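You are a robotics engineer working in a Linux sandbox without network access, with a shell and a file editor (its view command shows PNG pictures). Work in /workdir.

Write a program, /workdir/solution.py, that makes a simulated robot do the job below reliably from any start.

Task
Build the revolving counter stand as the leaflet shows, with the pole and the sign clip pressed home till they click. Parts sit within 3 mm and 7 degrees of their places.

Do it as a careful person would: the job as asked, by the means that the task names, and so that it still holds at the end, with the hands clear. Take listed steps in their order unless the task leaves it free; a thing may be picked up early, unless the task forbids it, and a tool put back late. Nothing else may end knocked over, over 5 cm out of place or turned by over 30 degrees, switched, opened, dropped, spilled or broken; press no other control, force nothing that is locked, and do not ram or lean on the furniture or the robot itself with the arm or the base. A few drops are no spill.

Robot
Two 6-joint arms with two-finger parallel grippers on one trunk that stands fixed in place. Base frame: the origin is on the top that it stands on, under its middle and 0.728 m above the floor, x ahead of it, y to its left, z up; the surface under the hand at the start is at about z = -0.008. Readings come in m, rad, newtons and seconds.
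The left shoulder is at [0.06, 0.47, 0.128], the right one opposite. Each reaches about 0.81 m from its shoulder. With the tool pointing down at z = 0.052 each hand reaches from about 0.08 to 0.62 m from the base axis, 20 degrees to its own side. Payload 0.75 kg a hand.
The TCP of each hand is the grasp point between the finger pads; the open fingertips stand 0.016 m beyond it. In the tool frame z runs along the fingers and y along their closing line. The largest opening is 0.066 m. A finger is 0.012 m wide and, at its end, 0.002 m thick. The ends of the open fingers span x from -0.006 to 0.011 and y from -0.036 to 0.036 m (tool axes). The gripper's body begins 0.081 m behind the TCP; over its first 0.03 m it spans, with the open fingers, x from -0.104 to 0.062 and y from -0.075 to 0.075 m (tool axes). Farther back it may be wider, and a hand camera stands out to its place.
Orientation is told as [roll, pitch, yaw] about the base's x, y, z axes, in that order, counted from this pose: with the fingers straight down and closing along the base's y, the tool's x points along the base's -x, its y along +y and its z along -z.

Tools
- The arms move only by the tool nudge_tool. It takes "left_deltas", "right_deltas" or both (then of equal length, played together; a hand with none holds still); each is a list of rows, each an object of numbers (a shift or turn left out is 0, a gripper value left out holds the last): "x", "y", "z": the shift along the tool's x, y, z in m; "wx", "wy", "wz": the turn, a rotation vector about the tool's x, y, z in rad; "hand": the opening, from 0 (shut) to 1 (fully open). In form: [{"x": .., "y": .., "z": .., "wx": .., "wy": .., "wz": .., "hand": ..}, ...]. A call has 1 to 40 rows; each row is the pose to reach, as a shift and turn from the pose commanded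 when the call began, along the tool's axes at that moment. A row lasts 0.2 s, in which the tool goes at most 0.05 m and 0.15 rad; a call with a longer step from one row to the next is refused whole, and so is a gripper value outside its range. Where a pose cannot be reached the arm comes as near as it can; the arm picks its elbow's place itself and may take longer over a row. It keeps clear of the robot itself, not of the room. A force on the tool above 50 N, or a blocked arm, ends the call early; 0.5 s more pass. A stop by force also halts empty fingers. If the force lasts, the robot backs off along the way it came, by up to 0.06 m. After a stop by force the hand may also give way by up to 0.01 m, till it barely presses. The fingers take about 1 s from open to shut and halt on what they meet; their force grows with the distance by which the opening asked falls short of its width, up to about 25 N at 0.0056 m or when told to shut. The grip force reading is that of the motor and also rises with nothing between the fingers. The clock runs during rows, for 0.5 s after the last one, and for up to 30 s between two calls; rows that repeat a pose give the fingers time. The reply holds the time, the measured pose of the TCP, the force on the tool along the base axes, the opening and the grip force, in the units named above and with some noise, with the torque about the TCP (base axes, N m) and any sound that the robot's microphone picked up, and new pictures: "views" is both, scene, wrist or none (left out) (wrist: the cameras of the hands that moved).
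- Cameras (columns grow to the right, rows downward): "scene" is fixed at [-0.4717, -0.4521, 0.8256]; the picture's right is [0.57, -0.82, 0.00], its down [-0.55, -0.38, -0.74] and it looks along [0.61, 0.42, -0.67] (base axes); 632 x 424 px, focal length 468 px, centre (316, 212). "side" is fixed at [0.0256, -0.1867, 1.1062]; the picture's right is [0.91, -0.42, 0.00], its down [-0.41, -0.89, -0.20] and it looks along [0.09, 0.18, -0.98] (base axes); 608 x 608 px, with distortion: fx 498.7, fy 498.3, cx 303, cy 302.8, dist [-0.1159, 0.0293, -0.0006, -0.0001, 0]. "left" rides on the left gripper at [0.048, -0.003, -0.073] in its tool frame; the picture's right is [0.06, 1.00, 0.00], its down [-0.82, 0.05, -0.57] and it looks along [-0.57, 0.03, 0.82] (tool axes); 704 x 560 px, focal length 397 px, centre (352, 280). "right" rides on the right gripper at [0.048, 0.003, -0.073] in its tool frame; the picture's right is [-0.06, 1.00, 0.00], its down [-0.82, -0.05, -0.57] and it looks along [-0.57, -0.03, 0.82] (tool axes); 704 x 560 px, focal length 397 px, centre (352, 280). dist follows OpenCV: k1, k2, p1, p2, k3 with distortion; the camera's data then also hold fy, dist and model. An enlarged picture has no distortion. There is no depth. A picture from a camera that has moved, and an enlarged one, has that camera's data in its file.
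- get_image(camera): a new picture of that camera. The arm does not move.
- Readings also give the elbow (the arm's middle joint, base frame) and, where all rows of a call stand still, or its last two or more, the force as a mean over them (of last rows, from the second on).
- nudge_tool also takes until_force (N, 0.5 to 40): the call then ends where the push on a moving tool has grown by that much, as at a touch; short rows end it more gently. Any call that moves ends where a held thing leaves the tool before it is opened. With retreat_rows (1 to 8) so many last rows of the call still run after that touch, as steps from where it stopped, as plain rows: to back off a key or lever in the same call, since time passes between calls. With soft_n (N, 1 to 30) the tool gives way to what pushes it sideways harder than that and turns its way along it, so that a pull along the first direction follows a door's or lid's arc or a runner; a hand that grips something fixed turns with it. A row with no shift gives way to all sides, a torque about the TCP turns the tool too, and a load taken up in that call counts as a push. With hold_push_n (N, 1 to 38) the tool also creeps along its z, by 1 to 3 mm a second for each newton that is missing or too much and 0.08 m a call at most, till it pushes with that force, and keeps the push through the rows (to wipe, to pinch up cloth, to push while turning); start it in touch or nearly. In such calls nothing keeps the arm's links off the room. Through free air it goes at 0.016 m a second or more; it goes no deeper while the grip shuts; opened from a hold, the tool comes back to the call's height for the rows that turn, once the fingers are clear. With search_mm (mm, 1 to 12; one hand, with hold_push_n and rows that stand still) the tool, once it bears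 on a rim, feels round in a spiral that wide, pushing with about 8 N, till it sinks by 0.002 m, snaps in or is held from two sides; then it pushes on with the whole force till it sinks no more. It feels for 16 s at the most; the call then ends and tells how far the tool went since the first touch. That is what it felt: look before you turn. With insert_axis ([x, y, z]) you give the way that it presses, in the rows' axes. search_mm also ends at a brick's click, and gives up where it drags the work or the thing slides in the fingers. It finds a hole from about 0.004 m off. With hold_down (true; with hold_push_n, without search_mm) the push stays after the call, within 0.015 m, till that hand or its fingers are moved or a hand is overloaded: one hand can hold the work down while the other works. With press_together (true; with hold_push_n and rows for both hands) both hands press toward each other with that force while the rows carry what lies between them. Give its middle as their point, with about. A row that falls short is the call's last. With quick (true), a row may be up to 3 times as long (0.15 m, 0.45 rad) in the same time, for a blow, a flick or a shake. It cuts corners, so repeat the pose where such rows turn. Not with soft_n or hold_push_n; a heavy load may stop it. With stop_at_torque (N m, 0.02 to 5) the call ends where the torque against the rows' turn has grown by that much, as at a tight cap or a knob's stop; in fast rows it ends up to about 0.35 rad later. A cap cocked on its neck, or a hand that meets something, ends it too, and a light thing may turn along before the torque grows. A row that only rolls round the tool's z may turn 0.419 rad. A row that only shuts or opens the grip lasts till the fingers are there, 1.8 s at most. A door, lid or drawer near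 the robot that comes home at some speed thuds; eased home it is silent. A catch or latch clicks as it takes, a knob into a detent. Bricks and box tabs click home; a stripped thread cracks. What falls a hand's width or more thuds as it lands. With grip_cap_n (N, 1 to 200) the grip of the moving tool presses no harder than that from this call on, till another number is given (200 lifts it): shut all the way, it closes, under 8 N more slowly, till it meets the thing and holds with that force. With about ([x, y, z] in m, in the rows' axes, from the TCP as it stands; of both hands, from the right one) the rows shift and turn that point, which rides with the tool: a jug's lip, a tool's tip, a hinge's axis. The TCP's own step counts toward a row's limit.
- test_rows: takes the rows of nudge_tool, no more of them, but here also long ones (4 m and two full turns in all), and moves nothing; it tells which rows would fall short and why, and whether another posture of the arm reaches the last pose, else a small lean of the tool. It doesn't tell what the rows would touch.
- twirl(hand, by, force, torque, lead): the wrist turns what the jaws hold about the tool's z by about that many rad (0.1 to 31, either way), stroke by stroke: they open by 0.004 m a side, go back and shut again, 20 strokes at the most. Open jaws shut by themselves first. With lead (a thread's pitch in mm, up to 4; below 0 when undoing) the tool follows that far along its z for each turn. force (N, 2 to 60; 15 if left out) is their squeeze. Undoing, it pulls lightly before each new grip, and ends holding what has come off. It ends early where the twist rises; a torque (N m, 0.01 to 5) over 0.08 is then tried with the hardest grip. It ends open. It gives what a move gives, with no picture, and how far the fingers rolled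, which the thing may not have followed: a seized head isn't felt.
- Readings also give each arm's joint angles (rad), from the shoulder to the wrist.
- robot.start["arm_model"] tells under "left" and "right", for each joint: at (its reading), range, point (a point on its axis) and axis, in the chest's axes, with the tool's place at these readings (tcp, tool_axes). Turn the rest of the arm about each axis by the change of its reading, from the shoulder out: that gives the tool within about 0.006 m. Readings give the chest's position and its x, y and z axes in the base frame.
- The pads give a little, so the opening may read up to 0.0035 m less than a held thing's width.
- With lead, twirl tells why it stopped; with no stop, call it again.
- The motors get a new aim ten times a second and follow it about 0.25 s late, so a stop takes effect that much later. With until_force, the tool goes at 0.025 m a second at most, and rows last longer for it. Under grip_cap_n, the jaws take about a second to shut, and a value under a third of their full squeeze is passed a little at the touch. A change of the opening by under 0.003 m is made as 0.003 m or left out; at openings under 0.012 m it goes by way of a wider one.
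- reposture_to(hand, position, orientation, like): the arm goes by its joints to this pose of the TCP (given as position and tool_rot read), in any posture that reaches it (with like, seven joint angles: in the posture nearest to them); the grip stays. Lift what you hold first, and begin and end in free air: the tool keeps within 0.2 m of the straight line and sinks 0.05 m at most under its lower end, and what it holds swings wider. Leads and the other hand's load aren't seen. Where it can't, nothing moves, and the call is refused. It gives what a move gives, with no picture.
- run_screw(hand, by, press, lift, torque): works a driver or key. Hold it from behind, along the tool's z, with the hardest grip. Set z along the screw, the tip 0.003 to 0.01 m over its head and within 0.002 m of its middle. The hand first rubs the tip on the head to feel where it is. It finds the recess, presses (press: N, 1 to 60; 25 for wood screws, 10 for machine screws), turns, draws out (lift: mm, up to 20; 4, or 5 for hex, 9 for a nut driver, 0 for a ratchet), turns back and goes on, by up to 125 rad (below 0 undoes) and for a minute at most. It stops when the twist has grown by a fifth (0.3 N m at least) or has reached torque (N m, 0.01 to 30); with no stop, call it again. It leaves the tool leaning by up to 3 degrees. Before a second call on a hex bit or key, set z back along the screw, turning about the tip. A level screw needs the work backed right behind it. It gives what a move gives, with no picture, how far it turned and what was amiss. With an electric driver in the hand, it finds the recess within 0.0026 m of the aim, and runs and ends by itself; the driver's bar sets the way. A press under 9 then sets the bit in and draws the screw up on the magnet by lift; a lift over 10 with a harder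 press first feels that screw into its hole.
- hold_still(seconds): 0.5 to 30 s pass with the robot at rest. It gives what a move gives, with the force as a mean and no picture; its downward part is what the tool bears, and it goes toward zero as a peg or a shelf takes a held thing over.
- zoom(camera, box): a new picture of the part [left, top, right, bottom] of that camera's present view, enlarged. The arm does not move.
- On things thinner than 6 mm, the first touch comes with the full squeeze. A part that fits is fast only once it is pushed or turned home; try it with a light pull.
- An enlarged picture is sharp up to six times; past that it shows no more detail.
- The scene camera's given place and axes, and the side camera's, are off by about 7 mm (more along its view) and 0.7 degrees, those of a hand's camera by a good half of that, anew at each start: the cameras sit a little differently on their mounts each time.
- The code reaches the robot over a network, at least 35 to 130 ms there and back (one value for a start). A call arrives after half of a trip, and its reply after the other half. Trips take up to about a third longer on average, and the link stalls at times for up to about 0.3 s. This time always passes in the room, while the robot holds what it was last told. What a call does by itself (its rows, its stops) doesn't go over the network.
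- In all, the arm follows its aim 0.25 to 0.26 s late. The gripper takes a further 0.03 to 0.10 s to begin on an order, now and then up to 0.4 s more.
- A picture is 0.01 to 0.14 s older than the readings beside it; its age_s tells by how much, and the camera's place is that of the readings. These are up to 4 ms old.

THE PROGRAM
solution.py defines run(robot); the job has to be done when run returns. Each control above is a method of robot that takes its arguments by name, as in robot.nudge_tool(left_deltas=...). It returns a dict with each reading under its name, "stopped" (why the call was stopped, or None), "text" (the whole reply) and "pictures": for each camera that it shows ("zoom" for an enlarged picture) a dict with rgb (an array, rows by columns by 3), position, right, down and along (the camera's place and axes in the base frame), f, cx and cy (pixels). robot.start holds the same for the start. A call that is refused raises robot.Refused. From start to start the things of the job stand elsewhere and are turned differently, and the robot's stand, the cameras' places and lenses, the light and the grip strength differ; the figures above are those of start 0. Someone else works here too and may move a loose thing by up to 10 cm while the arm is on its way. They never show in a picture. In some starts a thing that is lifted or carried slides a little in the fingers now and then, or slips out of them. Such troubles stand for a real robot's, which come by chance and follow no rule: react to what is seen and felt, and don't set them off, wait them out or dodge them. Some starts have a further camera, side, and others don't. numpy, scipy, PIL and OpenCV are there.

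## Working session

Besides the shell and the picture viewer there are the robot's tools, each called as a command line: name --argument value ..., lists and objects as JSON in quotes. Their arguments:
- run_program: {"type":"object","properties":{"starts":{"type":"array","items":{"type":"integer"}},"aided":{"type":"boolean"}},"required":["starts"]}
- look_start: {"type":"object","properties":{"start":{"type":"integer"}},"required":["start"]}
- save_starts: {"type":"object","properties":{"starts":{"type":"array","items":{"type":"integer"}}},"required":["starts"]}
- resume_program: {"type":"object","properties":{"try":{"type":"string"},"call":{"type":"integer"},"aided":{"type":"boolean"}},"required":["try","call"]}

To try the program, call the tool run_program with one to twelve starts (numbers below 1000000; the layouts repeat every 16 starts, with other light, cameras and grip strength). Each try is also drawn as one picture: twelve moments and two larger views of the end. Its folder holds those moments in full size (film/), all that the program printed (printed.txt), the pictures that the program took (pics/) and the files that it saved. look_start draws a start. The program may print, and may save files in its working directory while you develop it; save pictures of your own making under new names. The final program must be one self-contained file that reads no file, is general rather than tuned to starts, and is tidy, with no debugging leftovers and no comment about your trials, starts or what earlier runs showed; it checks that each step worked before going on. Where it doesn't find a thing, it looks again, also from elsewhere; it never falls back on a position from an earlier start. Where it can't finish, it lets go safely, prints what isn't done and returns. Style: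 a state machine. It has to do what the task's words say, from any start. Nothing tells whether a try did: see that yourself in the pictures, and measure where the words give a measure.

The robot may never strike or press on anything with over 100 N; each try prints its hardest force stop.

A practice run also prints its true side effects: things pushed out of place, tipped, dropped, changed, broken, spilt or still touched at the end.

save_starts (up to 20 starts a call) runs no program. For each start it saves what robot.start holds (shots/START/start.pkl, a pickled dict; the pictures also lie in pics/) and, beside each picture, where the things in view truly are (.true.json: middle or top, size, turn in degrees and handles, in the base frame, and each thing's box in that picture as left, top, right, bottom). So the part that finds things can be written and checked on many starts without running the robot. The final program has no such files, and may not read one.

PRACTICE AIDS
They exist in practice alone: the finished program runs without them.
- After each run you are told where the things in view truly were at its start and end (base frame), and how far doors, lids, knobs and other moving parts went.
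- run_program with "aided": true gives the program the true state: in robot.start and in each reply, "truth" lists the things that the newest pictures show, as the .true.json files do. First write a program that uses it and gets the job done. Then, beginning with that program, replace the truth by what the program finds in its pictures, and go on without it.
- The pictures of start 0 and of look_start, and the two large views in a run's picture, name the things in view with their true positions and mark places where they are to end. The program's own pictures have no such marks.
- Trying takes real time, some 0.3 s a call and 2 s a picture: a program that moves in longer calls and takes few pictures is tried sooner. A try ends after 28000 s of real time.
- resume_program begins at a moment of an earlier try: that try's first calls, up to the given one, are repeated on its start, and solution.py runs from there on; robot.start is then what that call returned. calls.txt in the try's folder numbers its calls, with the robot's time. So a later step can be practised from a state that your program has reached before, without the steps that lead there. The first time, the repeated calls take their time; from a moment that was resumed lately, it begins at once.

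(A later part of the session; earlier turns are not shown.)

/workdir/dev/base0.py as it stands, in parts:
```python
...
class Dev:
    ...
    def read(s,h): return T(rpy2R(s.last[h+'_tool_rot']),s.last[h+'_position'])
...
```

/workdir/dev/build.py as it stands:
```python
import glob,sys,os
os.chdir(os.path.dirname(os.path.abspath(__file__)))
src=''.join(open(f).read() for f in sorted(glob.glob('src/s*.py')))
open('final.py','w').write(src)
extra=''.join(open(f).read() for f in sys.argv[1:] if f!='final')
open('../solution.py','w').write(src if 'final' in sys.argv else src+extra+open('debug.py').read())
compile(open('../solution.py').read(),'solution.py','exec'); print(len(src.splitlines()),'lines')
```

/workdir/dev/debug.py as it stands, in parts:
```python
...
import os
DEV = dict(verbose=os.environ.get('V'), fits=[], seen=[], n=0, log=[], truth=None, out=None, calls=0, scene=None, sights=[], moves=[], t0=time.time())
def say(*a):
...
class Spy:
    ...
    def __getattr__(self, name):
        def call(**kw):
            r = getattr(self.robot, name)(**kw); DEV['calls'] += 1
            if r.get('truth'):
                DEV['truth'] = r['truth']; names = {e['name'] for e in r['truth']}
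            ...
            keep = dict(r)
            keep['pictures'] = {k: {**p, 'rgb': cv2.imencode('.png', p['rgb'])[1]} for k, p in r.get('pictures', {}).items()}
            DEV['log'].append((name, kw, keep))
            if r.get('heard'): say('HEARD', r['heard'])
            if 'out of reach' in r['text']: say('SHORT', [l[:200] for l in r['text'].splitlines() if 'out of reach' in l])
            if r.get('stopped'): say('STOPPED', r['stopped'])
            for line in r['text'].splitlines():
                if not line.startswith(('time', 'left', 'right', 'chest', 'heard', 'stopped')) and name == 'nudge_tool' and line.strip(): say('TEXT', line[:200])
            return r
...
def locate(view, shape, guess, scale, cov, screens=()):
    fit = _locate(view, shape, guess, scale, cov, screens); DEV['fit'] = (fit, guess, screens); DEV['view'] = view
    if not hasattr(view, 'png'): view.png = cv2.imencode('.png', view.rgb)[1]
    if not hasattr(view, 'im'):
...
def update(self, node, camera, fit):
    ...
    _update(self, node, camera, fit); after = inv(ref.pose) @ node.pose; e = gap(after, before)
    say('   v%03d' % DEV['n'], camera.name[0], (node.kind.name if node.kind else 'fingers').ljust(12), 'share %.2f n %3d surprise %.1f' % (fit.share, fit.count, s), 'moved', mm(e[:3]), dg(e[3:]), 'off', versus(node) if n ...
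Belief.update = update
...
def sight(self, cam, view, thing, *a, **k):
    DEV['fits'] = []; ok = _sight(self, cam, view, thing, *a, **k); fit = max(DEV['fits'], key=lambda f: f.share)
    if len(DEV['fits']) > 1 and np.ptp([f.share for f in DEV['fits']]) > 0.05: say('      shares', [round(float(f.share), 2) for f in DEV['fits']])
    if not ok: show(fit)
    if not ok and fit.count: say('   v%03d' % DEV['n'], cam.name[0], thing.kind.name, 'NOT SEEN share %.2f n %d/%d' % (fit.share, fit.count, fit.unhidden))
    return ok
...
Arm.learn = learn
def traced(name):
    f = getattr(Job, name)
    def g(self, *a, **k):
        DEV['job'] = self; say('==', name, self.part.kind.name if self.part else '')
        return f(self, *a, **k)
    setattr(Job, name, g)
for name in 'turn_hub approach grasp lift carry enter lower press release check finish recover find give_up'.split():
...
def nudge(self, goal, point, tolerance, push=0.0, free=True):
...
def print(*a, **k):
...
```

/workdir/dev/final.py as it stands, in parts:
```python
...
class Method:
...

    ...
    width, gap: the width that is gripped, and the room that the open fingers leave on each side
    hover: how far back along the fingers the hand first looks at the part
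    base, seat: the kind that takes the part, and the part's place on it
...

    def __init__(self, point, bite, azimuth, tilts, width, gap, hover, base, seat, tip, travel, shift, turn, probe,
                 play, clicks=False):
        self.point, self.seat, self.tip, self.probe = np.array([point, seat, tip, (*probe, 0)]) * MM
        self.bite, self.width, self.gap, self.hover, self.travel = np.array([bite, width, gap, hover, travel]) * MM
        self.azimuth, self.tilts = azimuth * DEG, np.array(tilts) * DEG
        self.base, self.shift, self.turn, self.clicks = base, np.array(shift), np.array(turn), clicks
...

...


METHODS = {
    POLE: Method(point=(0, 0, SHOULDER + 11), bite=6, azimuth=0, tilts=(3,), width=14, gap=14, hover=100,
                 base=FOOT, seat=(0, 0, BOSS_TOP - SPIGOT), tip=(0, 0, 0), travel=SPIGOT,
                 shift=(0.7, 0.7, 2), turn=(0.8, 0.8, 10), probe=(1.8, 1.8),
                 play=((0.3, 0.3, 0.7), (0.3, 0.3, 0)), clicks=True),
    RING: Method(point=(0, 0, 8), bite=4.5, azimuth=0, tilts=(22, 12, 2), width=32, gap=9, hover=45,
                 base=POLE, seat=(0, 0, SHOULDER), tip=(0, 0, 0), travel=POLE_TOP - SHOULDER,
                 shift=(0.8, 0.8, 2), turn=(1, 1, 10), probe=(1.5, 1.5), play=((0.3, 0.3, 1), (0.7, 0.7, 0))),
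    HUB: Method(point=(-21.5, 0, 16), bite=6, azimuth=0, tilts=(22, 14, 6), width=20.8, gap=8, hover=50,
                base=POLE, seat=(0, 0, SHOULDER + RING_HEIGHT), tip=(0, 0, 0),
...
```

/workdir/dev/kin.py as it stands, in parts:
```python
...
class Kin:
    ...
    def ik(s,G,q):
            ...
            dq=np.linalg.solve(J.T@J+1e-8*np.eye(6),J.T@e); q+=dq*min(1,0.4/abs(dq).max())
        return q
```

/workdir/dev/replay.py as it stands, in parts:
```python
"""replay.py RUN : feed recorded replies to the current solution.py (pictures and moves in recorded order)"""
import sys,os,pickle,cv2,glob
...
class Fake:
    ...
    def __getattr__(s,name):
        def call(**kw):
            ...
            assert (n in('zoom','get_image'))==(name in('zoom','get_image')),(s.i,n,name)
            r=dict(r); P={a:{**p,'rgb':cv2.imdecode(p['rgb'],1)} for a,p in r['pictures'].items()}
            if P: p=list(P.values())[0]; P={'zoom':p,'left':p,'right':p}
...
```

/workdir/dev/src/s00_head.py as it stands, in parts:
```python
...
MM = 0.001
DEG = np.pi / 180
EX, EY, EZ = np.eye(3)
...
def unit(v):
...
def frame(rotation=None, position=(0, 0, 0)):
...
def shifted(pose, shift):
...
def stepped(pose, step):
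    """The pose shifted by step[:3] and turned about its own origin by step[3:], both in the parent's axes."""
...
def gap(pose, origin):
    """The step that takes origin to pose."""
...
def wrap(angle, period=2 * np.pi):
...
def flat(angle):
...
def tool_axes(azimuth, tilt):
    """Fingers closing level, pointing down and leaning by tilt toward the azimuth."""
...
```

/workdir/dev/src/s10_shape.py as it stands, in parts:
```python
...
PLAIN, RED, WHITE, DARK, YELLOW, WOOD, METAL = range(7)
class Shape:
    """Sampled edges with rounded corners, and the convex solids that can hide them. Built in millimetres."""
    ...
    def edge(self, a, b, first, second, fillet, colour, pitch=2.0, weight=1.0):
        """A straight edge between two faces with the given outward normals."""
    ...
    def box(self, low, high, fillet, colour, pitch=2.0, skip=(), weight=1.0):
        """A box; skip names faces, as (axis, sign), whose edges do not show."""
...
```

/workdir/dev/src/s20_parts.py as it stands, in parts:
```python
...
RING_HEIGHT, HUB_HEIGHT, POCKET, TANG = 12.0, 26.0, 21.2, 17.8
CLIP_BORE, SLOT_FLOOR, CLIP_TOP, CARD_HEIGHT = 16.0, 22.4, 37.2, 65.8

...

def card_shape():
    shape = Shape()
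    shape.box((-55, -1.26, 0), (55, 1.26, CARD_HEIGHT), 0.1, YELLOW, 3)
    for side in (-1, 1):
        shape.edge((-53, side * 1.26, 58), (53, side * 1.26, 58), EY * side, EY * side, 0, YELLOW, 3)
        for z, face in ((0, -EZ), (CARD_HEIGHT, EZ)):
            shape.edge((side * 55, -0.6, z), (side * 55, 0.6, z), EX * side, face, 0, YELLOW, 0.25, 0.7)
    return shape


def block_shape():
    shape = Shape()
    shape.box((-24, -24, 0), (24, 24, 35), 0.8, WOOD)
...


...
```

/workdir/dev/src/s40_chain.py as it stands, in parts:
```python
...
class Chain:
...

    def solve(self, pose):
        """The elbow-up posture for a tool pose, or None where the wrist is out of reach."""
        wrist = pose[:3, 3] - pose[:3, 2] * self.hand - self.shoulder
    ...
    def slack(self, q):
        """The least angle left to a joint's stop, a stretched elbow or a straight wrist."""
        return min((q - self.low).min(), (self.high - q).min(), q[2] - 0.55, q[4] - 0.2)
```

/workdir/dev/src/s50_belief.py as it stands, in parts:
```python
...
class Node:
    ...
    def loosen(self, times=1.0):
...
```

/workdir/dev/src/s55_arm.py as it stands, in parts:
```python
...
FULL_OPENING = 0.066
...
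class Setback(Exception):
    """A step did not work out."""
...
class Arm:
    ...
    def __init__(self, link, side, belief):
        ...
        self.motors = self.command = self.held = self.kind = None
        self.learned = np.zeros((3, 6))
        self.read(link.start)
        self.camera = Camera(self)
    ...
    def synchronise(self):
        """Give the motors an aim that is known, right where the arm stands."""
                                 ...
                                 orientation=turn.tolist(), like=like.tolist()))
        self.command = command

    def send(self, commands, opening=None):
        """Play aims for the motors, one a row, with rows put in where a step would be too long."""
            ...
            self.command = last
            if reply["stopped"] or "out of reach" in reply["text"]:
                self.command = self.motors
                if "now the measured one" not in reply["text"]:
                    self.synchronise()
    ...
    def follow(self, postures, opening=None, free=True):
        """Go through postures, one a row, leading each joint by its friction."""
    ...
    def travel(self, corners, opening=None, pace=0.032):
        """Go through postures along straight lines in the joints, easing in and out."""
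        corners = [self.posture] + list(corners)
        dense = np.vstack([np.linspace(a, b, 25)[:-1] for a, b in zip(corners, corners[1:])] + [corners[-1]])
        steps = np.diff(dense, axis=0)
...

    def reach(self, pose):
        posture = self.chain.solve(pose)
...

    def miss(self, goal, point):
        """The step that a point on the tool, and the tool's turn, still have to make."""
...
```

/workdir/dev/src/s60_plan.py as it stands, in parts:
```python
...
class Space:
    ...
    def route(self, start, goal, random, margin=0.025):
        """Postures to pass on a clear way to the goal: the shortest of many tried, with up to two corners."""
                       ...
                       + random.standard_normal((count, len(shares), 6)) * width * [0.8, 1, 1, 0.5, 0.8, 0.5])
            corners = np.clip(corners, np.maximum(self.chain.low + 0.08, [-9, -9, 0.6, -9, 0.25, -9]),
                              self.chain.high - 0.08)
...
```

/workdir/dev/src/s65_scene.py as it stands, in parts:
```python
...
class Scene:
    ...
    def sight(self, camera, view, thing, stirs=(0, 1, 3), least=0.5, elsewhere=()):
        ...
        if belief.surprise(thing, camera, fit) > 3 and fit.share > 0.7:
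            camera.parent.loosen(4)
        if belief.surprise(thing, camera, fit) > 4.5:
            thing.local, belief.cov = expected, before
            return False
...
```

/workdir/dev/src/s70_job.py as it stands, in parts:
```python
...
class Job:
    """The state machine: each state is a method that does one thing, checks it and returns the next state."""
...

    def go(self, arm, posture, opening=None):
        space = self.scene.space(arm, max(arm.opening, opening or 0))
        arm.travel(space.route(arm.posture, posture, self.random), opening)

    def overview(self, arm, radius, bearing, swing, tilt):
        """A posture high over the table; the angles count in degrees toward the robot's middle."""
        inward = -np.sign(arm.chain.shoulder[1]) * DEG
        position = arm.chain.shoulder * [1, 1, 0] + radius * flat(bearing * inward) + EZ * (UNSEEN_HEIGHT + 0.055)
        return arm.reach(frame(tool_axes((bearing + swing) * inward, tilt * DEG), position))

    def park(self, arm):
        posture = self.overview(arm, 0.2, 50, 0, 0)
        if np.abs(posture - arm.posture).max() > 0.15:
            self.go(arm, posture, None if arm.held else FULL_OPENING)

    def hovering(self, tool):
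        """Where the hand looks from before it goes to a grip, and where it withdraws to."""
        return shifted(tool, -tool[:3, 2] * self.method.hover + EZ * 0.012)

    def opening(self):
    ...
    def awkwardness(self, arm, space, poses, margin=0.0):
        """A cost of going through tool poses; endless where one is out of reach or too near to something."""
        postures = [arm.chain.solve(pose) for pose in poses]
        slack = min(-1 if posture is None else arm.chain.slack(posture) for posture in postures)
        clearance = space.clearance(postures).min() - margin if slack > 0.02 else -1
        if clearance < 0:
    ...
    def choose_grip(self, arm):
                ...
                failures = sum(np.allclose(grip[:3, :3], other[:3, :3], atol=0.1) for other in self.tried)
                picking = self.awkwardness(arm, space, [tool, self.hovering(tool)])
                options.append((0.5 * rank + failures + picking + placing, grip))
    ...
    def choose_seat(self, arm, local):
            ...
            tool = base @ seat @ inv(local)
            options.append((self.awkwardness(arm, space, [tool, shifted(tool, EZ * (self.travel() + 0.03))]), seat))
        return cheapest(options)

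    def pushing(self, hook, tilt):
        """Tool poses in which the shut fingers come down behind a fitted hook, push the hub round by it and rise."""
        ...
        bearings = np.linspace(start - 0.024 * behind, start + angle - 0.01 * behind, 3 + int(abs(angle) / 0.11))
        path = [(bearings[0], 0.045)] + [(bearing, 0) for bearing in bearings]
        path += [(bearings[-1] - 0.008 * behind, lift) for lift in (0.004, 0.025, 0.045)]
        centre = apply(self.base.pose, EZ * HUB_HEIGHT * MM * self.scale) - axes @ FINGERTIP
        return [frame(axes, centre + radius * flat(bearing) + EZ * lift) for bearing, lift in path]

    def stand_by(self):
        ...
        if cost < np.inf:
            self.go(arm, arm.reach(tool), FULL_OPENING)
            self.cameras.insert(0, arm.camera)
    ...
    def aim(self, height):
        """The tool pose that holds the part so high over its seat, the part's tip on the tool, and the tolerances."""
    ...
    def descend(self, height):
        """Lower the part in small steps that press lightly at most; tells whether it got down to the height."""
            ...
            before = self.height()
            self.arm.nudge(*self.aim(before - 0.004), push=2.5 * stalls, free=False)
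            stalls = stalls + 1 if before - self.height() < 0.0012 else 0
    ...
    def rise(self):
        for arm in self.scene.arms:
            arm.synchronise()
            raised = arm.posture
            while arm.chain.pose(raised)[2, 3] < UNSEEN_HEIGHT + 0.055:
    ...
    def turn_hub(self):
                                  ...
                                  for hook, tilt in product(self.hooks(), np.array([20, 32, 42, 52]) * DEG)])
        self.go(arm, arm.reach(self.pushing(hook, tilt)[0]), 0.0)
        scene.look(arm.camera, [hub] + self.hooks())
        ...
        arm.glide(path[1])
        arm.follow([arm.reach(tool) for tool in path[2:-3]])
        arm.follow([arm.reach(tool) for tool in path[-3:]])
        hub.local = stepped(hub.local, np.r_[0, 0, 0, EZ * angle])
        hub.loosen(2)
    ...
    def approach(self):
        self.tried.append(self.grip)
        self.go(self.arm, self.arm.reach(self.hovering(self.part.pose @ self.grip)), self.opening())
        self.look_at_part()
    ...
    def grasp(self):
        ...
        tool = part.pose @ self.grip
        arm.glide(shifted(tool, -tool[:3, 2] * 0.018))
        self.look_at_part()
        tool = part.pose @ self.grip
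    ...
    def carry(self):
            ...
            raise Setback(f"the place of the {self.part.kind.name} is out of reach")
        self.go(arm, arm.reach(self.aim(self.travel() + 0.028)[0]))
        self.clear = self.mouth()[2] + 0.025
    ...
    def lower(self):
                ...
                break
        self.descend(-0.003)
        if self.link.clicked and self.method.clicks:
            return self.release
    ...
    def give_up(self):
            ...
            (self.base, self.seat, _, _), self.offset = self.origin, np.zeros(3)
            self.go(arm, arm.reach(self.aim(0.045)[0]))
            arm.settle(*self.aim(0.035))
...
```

View /tmp/m.png

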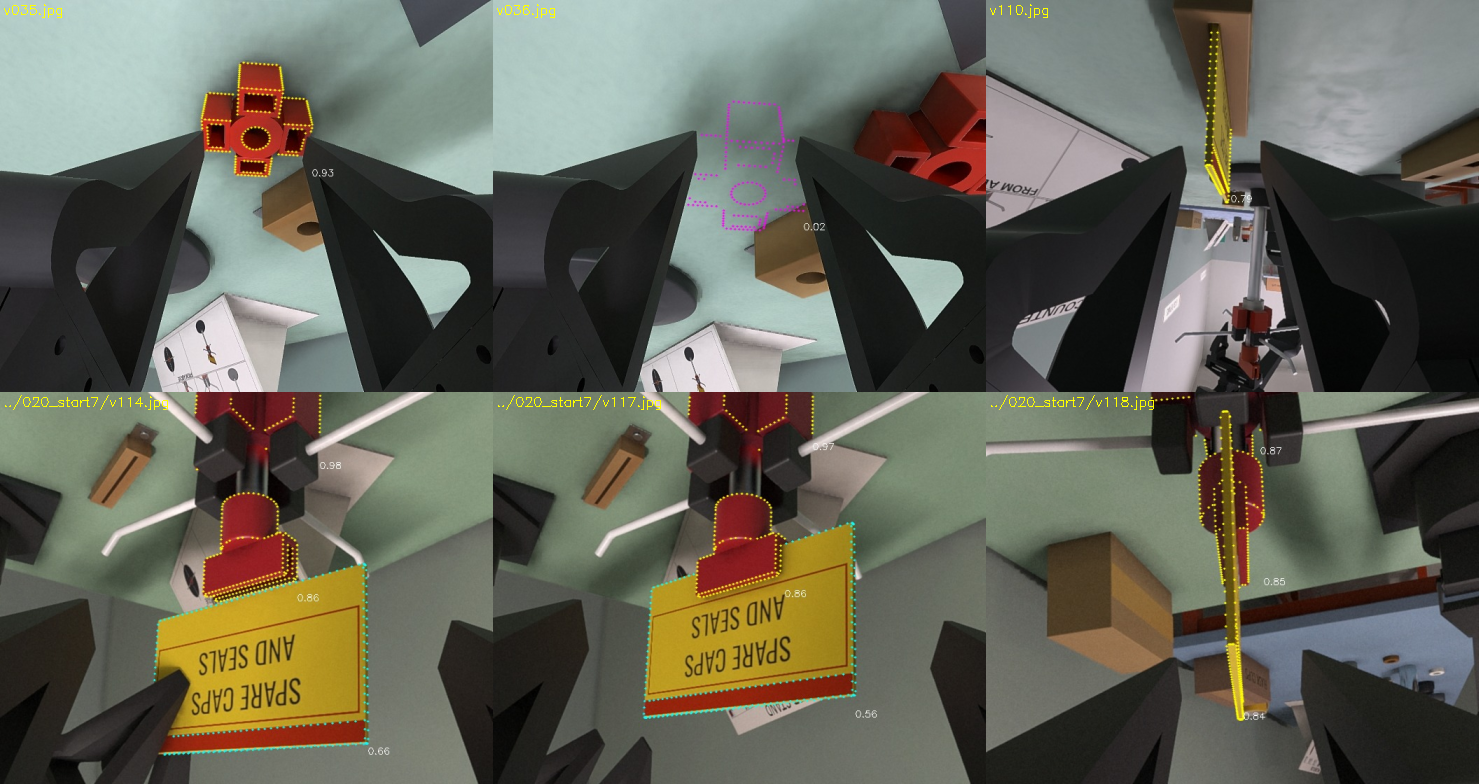

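```bash
cd /workdir/dev; for r in 6 11; do tail -14 ../runs/020_start$r/log.txt | grep -E "hook|hub" | sed 's/  */ /g'; done; grep -n "turn_hub" ../runs/020_start6/log.txt; awk '/turn_hub/{c++} c==3' ../runs/020_start6/log.txt | head -16 | sed 's/  */ /g' | cut -c1-150; grep -n -A3 '"display hook"' ../shots/0/pics/*right.true.json | head -5; python3 - <<'E'
import json,glob
j=json.load(open(glob.glob('/workdir/shots/0/**/*right*.true.json',recursive=True)[0])); print(str(j)[:900])
E
```

```text
[375] hook [174.6 126.6 238.3] yaw 69.8 tilt [-0.1 -0.2] off [6.8 3. 4.2]
[375] hook [188.1 98.3 238.3] yaw -20.0 tilt [ 0.3 -0.5] off [4.6 1.2 1.5]
[375] hook [146.1 112.9 238.3] yaw 160.5 tilt [-1.5 0.5] off [5.5 4.6 2.7]
[375] hook [159.5 84.8 238.4] yaw -110.0 tilt [-0.8 -0.6] off [4.4 4.4 3.4]
[375] hub [167.2 105.7 211. ] yaw -20.2 tilt [-0.1 -0.1] off [5.1 3.6 1.6]
[477] hook [177.2 30.3 243. ] yaw -110.1 tilt [ 0.3 -0.4] off [1.8 5.2 3.5]
[477] hook [205.9 43.2 243. ] yaw -20.8 tilt [0.8 0.2] off [-0.1 3.3 1.1]
[477] hook [163.8 59.6 242.9] yaw 159.6 tilt [-0.7 0.9] off [-0.3 4.3 2.8]
[477] hook [192.7 72.4 242.5] yaw 69.5 tilt [-0. 0.] off [-1.5 5.4 3.1]
[477] hub [184.9 51. 215.3] yaw -20.9 tilt [0.2 0.6] off [-0.1 5.2 1.1]
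260:[178] == turn_hub hook
313:[218] == turn_hub hook
371:[259] == turn_hub hook
[259] == turn_hub hook
[261] v083 r hub share 0.84 n 120 surprise 1.7 moved [-1.3 0. 0.1] [ 0.1 -0.2 -0. ] off [3.6 4.3 1.9] s 1.0414
[261] shares [0.84, 0.86, 0.94]
[261] v083 r hook NOT SEEN share 0.94 n 10/138
[261] v083 r hook share 0.86 n 104 surprise 2.4 moved [-0.2 0.1 -0.1] [ 0.5 0. -0.9] off [3. 0.8 2.4] s 1.0415
[261] v083 r hook share 0.76 n 101 surprise 0.7 moved [ 0. -0.1 -0.2] [ 0.2 0.1 -0.1] off [2.3 3.8 2.6] s 1.0415
[262] glide miss [-1.2 0.4 -3.5] [ 0.1 0.1 -0. ] F [ 1.9 13.9 5.5]
[265] v084 r hub share 0.78 n 115 surprise 2.6 moved [-1.3 -1.3 -0.1] [ 5.9 -0.1 7.2] off [4. 4.2 2.4] s 1.0419
[265] shares [0.78, 0.78, 0.78, 0.67, 0.84, 0.36, 0.44]
[265] v084 r hook share 0.77 n 117 surprise 1.6 moved [0.1 0.6 0.3] [-1.1 0.2 -2.5] off [3.8 3.7 2.2] s 1.0419
[265] == approach hook
[267] v085 r hook share 0.85 n 73 surprise 4.4 moved [ 1.2 -2.8 -9.2] [0.3 0.8 0.3] off [ 2.2 2.3 -2. ] s 1.0416
[267] == grasp hook
[268] glide miss [ 0.2 0. -0.4] [-0.4 0.1 0.1] F [1.6 0.1 7. ]
[269] v086 r hook share 0.92 n 75 surprise 2.5 moved [ 0.3 -0.3 -1.9] [0.1 0.8 0.1] off [ 2.8 2.6 -0.3] s 1.0412
[270] glide miss [-0.2 0. 0.9] [0.1 0.2 0.4] F [2.2 0.7 7.1]
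1:{"time_s": 0.0, "things": [{"name": "cast stand foot", "centre": [0.186, 0.063, 0.016], "size": [0.16, 0.16, 0.047], "yaw": -113.0, "tilt": 0, "foot_top_z": [-0.008, 0.039]}, {"name": "bearing ring", "centre": [0.041, 0.188, -0.002], "size": [0.03, 0.03, 0.011], "yaw": -108.0, "tilt": 0, "foot_top_z": [-0.008, 0.004]}, {"name": "hook hub", "centre": [0.092, 0.336, 0.005], "size": [0.053, 0.053, 0.024], "yaw": -42.0, "tilt": 0, "foot_top_z": [-0.008, 0.017]}, {"name": "display hook", "centre": [0.087, -0.149, 0.016], "size": [0.092, 0.017, 0.036], "yaw": -1.0, "tilt": 3, "foot_top_z": [-0.004, 0.037]}, {"name": "display hook", "centre": [0.086, -0.194, 0.016], "size": [0.092, 0.017, 0.036], "yaw": -1.0, "tilt": 3, "foot_top_z": [-0.004, 0.037]}, {"name": "display hook", "centre": [0.085, -0.24, 0.016], "size": [0.092, 0.017, 0.036], "yaw": -1.0, "tilt": 3, "foot_top_z": [-0.004, 0.037]}, {"name": "display hook", "centre": [0.084, -0.285, 0.016], "size": [0.092, 0.017, 0.036], "yaw": -1.0, "tilt": 3, "foot_top_z": [-0.004, 0.037]}, {"name": "sign card", "centre": [0.244, -0.26, 0.028], "size": [0.104, 0.002, 0.062], "yaw": -91.0, "tilt": 3, "foot_top_z": [-0.003, 0.059]}, {"name": "stand pole", "centre": [0.266, 0.249, 0.115], "size": [0.019, 0.019, 0.235], "yaw": -91.0, "tilt": 0, "foot_top_z": [-0.003, 0.232]}, {"name": "sign clip", "centre": [0.164, -0.162, 0.01], "size": [0.042, 0.024, 0.035], "yaw": -83.0, "tilt": 0, "foot_top_z": [-0.008, 0.027]}, {"name": "leaflet", "centre": [0.423, -0.351, 0.134], "size": [0.449, 0.206, 0.284], "yaw": -101.0, "tilt": 0, "foot_top_z": [-0.008, 0.276], "box": [0, 63, 286, 560]}, {"name": "carton of carded spares", "centre": [0.552, 0.533, 0.042], "size": [0.213, 0.132, 0.1], "yaw": -95.0, "tilt": 0, "foot_top_z": [-0.008, 0.092]}]}
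{'time_s': 0.0, 'things': [{'name': 'cast stand foot', 'centre': [0.186, 0.063, 0.016], 'size': [0.16, 0.16, 0.047], 'yaw': -113.0, 'tilt': 0, 'foot_top_z': [-0.008, 0.039]}, {'name': 'bearing ring', 'centre': [0.041, 0.188, -0.002], 'size': [0.03, 0.03, 0.011], 'yaw': -108.0, 'tilt': 0, 'foot_top_z': [-0.008, 0.004]}, {'name': 'hook hub', 'centre': [0.092, 0.336, 0.005], 'size': [0.053, 0.053, 0.024], 'yaw': -42.0, 'tilt': 0, 'foot_top_z': [-0.008, 0.017]}, {'name': 'display hook', 'centre': [0.087, -0.149, 0.016], 'size': [0.092, 0.017, 0.036], 'yaw': -1.0, 'tilt': 3, 'foot_top_z': [-0.004, 0.037]}, {'name': 'display hook', 'centre': [0.086, -0.194, 0.016], 'size': [0.092, 0.017, 0.036], 'yaw': -1.0, 'tilt': 3, 'foot_top_z': [-0.004, 0.037]}, {'name': 'display hook', 'centre': [0.085, -0.24, 0.016], 'size': [0.092, 0.017, 0.036], 'yaw': -1.0, 'tilt': 3, 'foot_top_z': [-0.004, 0.037]}, 
```

```bash
cd /workdir/dev; cat > ed.py <<'E'
import os
def P(p):
    import glob
    return glob.glob(f'/workdir/dev/src/s{p}_*.py')[0] if isinstance(p,int) or p=='00' else p
def sub(path, old, new, count=1):
    path=P(path); s=open(path).read()
    assert s.count(old)>=1,(path,old)
    if count==1: assert s.count(old)==1,(path,old,s.count(old))
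    open(path,'w').write(s.replace(old,new))
def between(path,a,b,new):
    path=P(path); s=open(path).read(); assert s.count(a)==1,(a,s.count(a)); i=s.index(a); j=s.index(b,i+1) if b else len(s); open(path,'w').write(s[:i]+new+s[j:])
E
python3 - <<'E'
from ed import *
sub(40,'''    def solve(self, pose):
        """The elbow-up posture for a tool pose, or None where the wrist is out of reach."""''','''    def solve(self, pose, near=None):
        """The elbow-up posture for a tool pose, its wrist bent like that of near; None where it is out of reach."""''')
sub(40,'''        return q

    def slack''','''        flipped = np.r_[q[:3], wrap(q[3] + np.pi), -q[4], wrap(q[5] + np.pi)]
        return min(q, flipped, key=lambda each: np.linalg.norm(each[3:] - (EY if near is None else near[3:])))

    def solve_path(self, poses, near=None):
        """Postures for tool poses in a row, or None where one is out of reach."""
        postures = []
        for pose in poses:
            near = self.solve(pose, near)
            if near is None:
                return None
            postures.append(near)
        return postures

    def slack''')
sub(40,'q[4] - 0.2)','abs(q[4]) - 0.15)')
sub(60,'[-9, -9, 0.6, -9, 0.25, -9]','[-9, -9, 0.6, -9, -9, -9]')
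between(55,'    def reach(','    def miss(','''    def reach(self, poses, near=None):
        postures = self.chain.solve_path(poses, near)
        if postures is None or min(map(self.chain.slack, postures)) < -0.1:
            raise Setback(f"a pose is out of the {self.side} arm's reach")
        return postures

    def glide(self, goal, pace=0.012, free=True):
        """Take the tool to a pose along a straight line."""
        start = self.pose
        step = gap(goal, start)
        count = int(max(np.linalg.norm(step[:3]) / pace, np.linalg.norm(step[3:]) / 0.1)) + 1
        poses = [stepped(start, step * k / count) for k in range(1, count + 1)]
        self.follow(self.reach(poses, self.posture), free=free)

''')
sub(55,'''            if reply["stopped"] or "out of reach" in reply["text"]:
                self.command = self.motors
''','''            if reply["stopped"] or "out of reach" in reply["text"] or np.abs(last - self.motors).max() > 0.5:
                self.command, self.synchronised = self.motors, False
''')
sub(55,'''        self.command = command

    def send''','''        self.command, self.synchronised = command, True

    def send''')
sub(55,'''        self.learned = np.zeros((3, 6))
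''','''        self.learned, self.synchronised = np.zeros((3, 6)), False
''')
sub(55,'''        corners = [self.posture] + list(corners)
''','''        if not self.synchronised:
            self.synchronise()
        corners = [self.posture] + list(corners)
''')
sub(70,'            arm.synchronise()\n','')
sub(70,'''    def go(self, arm, posture, opening=None):
        space = self.scene.space(arm, max(arm.opening, opening or 0))
        arm.travel(space.route(arm.posture, posture, self.random), opening)
''','''    def go(self, arm, tool, opening=None):
        space = self.scene.space(arm, max(arm.opening, opening or 0))
        arm.travel(space.route(arm.posture, arm.reach([tool])[0], self.random), opening)
''')
sub(70,'A posture high over the table','A tool pose high over the table')
sub(70,'return arm.reach(frame(tool_axes((bearing + swing) * inward, tilt * DEG), position))','return frame(tool_axes((bearing + swing) * inward, tilt * DEG), position)')
sub(70,'''        posture = self.overview(arm, 0.2, 50, 0, 0)
        if np.abs(posture - arm.posture).max() > 0.15:
            self.go(arm, posture, None if arm.held else FULL_OPENING)
''','''        tool = self.overview(arm, 0.2, 50, 0, 0)
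        if np.abs(gap(tool, arm.pose) * [4, 4, 4, 1, 1, 1]).max() > 0.15:
            self.go(arm, tool, None if arm.held else FULL_OPENING)
''')
sub(70,'''        """Where the hand looks from before it goes to a grip, and where it withdraws to."""
        return shifted(tool, -tool[:3, 2] * self.method.hover + EZ * 0.012)
''','''        """Where the hand looks from before it goes to a grip, and where it withdraws to."""
        return shifted(tool, tool[:3, :3] @ self.method.hover + EZ * 0.012)
''')
sub(70,'''        postures = [arm.chain.solve(pose) for pose in poses]
        slack = min(-1 if posture is None else arm.chain.slack(posture) for posture in postures)
''','''        postures = arm.chain.solve_path(poses)
        slack = min(map(arm.chain.slack, postures)) if postures else -1
''')
sub(70,'[tool, self.hovering(tool)])','[self.hovering(tool), tool])')
sub(70,'''            options.append((self.awkwardness(arm, space, [tool, shifted(tool, EZ * (self.travel() + 0.03))]), seat))
''','''            path = [shifted(tool, EZ * (self.travel() + 0.03)), tool, self.hovering(tool)]
            options.append((self.awkwardness(arm, space, path), seat))
''')
sub(70,'''        path = [(bearings[0], 0.045)] + [(bearing, 0) for bearing in bearings]
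        path += [(bearings[-1] - 0.008 * behind, lift) for lift in (0.004, 0.025, 0.045)]
''','''        path = [(bearings[0], 0.06)] + [(bearing, 0) for bearing in bearings]
        path += [(bearings[-1] - 0.008 * behind, back) for back in (0.003, 0.02, 0.04, 0.06)]
''')
sub(70,'centre + radius * flat(bearing) + EZ * lift) for bearing, lift in path]','centre + radius * flat(bearing) - back * axes[:, 2]) for bearing, back in path]')
sub(70,'self.go(arm, arm.reach(tool), FULL_OPENING)','self.go(arm, tool, FULL_OPENING)')
sub(70,'self.go(arm, arm.reach(self.pushing(hook, tilt)[0]), 0.0)','self.go(arm, self.pushing(hook, tilt)[0], 0.0)')
sub(70,'''        arm.follow([arm.reach(tool) for tool in path[2:-3]])
        arm.follow([arm.reach(tool) for tool in path[-3:]])
''','''        for stretch in (path[2:-4], path[-4:]):
            arm.follow(arm.reach(stretch, arm.posture))
''')
sub(70,'self.go(self.arm, self.arm.reach(self.hovering(self.part.pose @ self.grip)), self.opening())','self.go(self.arm, self.hovering(self.part.pose @ self.grip), self.opening())')
sub(70,'self.go(arm, arm.reach(self.aim(self.travel() + 0.028)[0]))','self.go(arm, self.aim(self.travel() + 0.028)[0])')
sub(70,'self.go(arm, arm.reach(self.aim(0.045)[0]))','self.go(arm, self.aim(0.045)[0])')
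sub(70,'        self.descend(-0.003)\n','        self.descend(-0.003 if self.method.clicks else 0.0012)\n')
sub(70,'self.arm.nudge(*self.aim(before - 0.004), push','self.arm.nudge(*self.aim(max(before - 0.004, height - 0.0015)), push')
sub(70,'''        arm.glide(shifted(tool, -tool[:3, 2] * 0.018))
''','''        arm.glide(shifted(tool, tool[:3, :3] @ unit(self.method.hover) * 0.018))
''')
# grips
sub(68,'hover: how far back along the fingers the hand first looks at the part','hover: where the hand first looks at the part from, as a shift in the tool\'s axes')
sub(68,'''        self.point, self.seat, self.tip, self.probe = np.array([point, seat, tip, (*probe, 0)]) * MM
        self.bite, self.width, self.gap, self.hover, self.travel = np.array([bite, width, gap, hover, travel]) * MM
''','''        self.point, self.hover, self.seat, self.tip, self.probe = np.array([point, hover, seat, tip, (*probe, 0)]) * MM
        self.bite, self.width, self.gap, self.travel = np.array([bite, width, gap, travel]) * MM
''')
sub(68,'tilts=(3,), width=14, gap=14, hover=100','tilts=(3, 10, 18, 26), width=14, gap=20,\n                 hover=(45, 0, -35)')
sub(68,'tilts=(22, 12, 2), width=32, gap=9, hover=45','tilts=(22, 12, 32, 2, 40), width=32, gap=9, hover=(0, 0, -45)')
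sub(68,'tilts=(22, 14, 6), width=20.8, gap=8, hover=50','tilts=(22, 14, 30, 6, 38), width=20.8, gap=8, hover=(0, 0, -50)')
sub(68,'hover=45','hover=(0, 0, -45)',0)
# sighting
sub(65,'''            camera.parent.loosen(4)
''','''            camera.parent.loosen(4)
            thing.loosen(2 * stirs[-1])
''')
between(20,'def card_shape','def block_shape','''def card_shape():
    shape = Shape()
    shape.box((-55, -1.26, 0), (55, 1.26, CARD_HEIGHT), 0.1, YELLOW, 3)
    shape.samples[shape.samples[:, 2] > STRIPE * MM, 14] = PLAIN
    for side in (-1, 1):
        shape.edge((-53, side * 1.26, STRIPE), (53, side * 1.26, STRIPE), EY * side, EY * side, 0, PLAIN, 3)
        for z, face in ((0, -EZ), (CARD_HEIGHT, EZ)):
            shape.edge((side * 55, -0.6, z), (side * 55, 0.6, z), EX * side, face, 0, YELLOW, 0.4, 0.7)
    return shape


''')
sub(20,'CLIP_BORE, SLOT_FLOOR, CLIP_TOP, CARD_HEIGHT = 16.0, 22.4, 37.2, 65.8','CLIP_BORE, SLOT_FLOOR, CLIP_TOP = 16.0, 22.4, 37.2\nCARD_HEIGHT, STRIPE = 66.0, 58.0')
# debug layer
D='debug.py'
sub(D,'''            keep['pictures'] = {k: {**p, 'rgb': cv2.imencode('.png', p['rgb'])[1]} for k, p in r.get('pictures', {}).items()}
''','''            keep['pictures'] = {k: {**p, 'rgb': 'c%03d.png' % DEV['calls']} for k, p in r.get('pictures', {}).items()}
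            for k, p in r.get('pictures', {}).items():
                DEV['files'][id(p['rgb'])] = 'c%03d.png' % DEV['calls']
                if not DEV.get('replay'): cv2.imwrite('c%03d.png' % DEV['calls'], p['rgb'][..., ::-1])
''')
sub(D,"DEV = dict(","DEV = dict(files={}, ")
sub(D,"view.png = cv2.imencode('.png', view.rgb)[1]","view.png = DEV['files'].get(id(view.rgb))")
sub(D,"'heard', 'stopped'))","'heard', 'stopped', 'stops so'))")
sub(D,"say('   v%03d' % DEV['n'], camera.name[0],","say('  ', fit.view.name[:4], camera.name[0],")
sub(D,"if not ok and fit.count: say('   v%03d' % DEV['n'], cam.name[0]","if not ok and fit.count >= 20: say('  ', view.name[:4], cam.name[0]")
sub(D,"[round(float(f.share), 2) for f in DEV['fits']])","[round(float(f.share), 2) for f in DEV['fits'][:3]], len(DEV['fits']), 'max %.2f' % fit.share)")
sub(D,"        return f(self, *a, **k)\n    setattr(Job, name, g)","        if name in ('approach', 'carry', 'recover', 'turn_hub', 'finish'): freeze(self, 'job%03d.pkl' % DEV['calls'])\n        return f(self, *a, **k)\n    setattr(Job, name, g)")
sub(D,"def traced(name):",'''def freeze(job, path):
    names = {id(v): k for k, v in globals().items() if isinstance(v, Kind) or (isinstance(v, type) and v.__module__ == __name__)}
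    names.update({id(v): 'M:' + k.name for k, v in METHODS.items()})
    class Pk(pickle.Pickler):
        def persistent_id(s, o):
            if isinstance(o, Spy) or o is job.link.start or (isinstance(o, np.ndarray) and o.size > 200000): return 'none'
            return names.get(id(o))
    with open(path, 'wb') as f: Pk(f, 2).dump(job)
def thaw(path):
    class Un(pickle.Unpickler):
        def persistent_load(s, k): return None if k == 'none' else next(v for q, v in METHODS.items() if q.name == k[2:]) if k[:2] == 'M:' else globals()[k]
    return Un(open(path, 'rb')).load()
def traced(name):''')
sub('replay.py',"cv2.imdecode(p['rgb'],1)","cv2.imread(os.path.dirname(rec)+'/'+p['rgb'])[...,::-1].copy()")
E
cat > sing_tail.py <<'E'

def run(robot):
    job = Job(robot); job.rise(); arm = job.scene.arms[1]
    base = np.array([0.6, -0.75, 2.2, 0, 0.8, 0])
    for q4, q6 in ((0, 0), (0.1, -0.3), (0.5, -0.4), (1.2, -0.9), (-0.9, 1.3)):
        for a in (base, np.r_[0.7, -0.7, 2.35, q4, -0.5, q6]):
            try: arm.travel([a])
            except Setback as e: print(e)
            print(np.round(a, 2), np.round(arm.posture - a, 3))
E
python3 build.py sing_tail.py
```

```text
1995 lines
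```

run_program --starts '[1]' --aided true

```text
start 1: the program ran to its end; ended at 36 s after 14 calls; force stops 0; side effects: none; picture: runs/021_start1/film.png
truly, at the start (base frame, m): cast stand foot middle [0.156, 0.086, 0.016], turned -98.0 degrees; bearing ring middle [-0.004, 0.162, -0.003], turned -74.0 degrees; hook hub middle [0.026, 0.296, 0.004], turned -36.0 degrees; display hook middle [0.088, -0.159, 0.016], turned 7.0 degrees; display hook middle [0.093, -0.205, 0.016], turned 7.0 degrees; display hook middle [0.099, -0.252, 0.016], turned 7.0 degrees; display hook middle [0.105, -0.299, 0.016], turned 7.0 degrees; sign card middle [0.257, -0.25, 0.029], turned -83.0 degrees; stand pole middle [0.208, 0.258, 0.119], turned -83.0 degrees; sign clip middle [0.117, -0.089, 0.01], turned -99.0 degrees; leaflet middle [0.452, -0.208, 0.125], turned -92.0 degrees; carton of carded spares middle [0.451, 0.58, 0.04], turned -87.0 degrees
truly, at the end (base frame, m): cast stand foot middle [0.156, 0.086, 0.016], turned -98.0 degrees; bearing ring middle [-0.004, 0.162, -0.003], turned -74.0 degrees; hook hub middle [0.026, 0.296, 0.004], turned -36.0 degrees; display hook middle [0.088, -0.159, 0.016], turned 7.0 degrees; display hook middle [0.093, -0.205, 0.016], turned 7.0 degrees; display hook middle [0.099, -0.252, 0.016], turned 7.0 degrees; display hook middle [0.105, -0.299, 0.016], turned 7.0 degrees; sign card middle [0.257, -0.25, 0.029], turned -83.0 degrees; stand pole middle [0.208, 0.258, 0.119], turned -83.0 degrees; sign clip middle [0.117, -0.089, 0.01], turned -99.0 degrees; carton of carded spares middle [0.451, 0.58, 0.04], turned -87.0 degrees; leaflet middle [0.452, -0.208, 0.125], turned -92.0 degrees
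[5] [ 0.6  -0.75  2.2   0.    0.8   0.  ] [-0.007  0.003  0.     0.005  0.002 -0.009]
[6] [ 0.7  -0.7   2.35  0.   -0.5   0.  ] [-0.007 -0.003  0.004 -0.017  0.001  0.019]
[7] [ 0.6  -0.75  2.2   0.    0.8   0.  ] [-0.001  0.003 -0.007  0.005  0.003 -0.002]
[8] [ 0.7  -0.7   2.35  0.1  -0.5  -0.3 ] [-0.007 -0.002 -0.001 -0.016  0.013  0.022]
[9] [ 0.6  -0.75  2.2   0.    0.8   0.  ] [-0.003 -0.002  0.     0.     0.    -0.003]
[10] [ 0.7  -0.7   2.35  0.5  -0.5  -0.4 ] [ 0.007  0.006  0.001  0.013 -0.004 -0.008]
[11] [ 0.6  -0.75  2.2   0.    0.8   0.  ] [-0.005  0.006 -0.004  0.007  0.    -0.007]
[12] [ 0.7  -0.7   2.35  1.2  -0.5  -0.9 ] [ 0.003 -0.005  0.008 -0.011 -0.001  0.01 ]
[13] [ 0.6  -0.75  2.2   0.    0.8   0.  ] [-0.003  0.003 -0.001  0.009 -0.001 -0.007]
[14] [ 0.7  -0.7   2.35 -0.9  -0.5   1.3 ] [ 0.007  0.001 -0.002 -0.001  0.01  -0.003]
```

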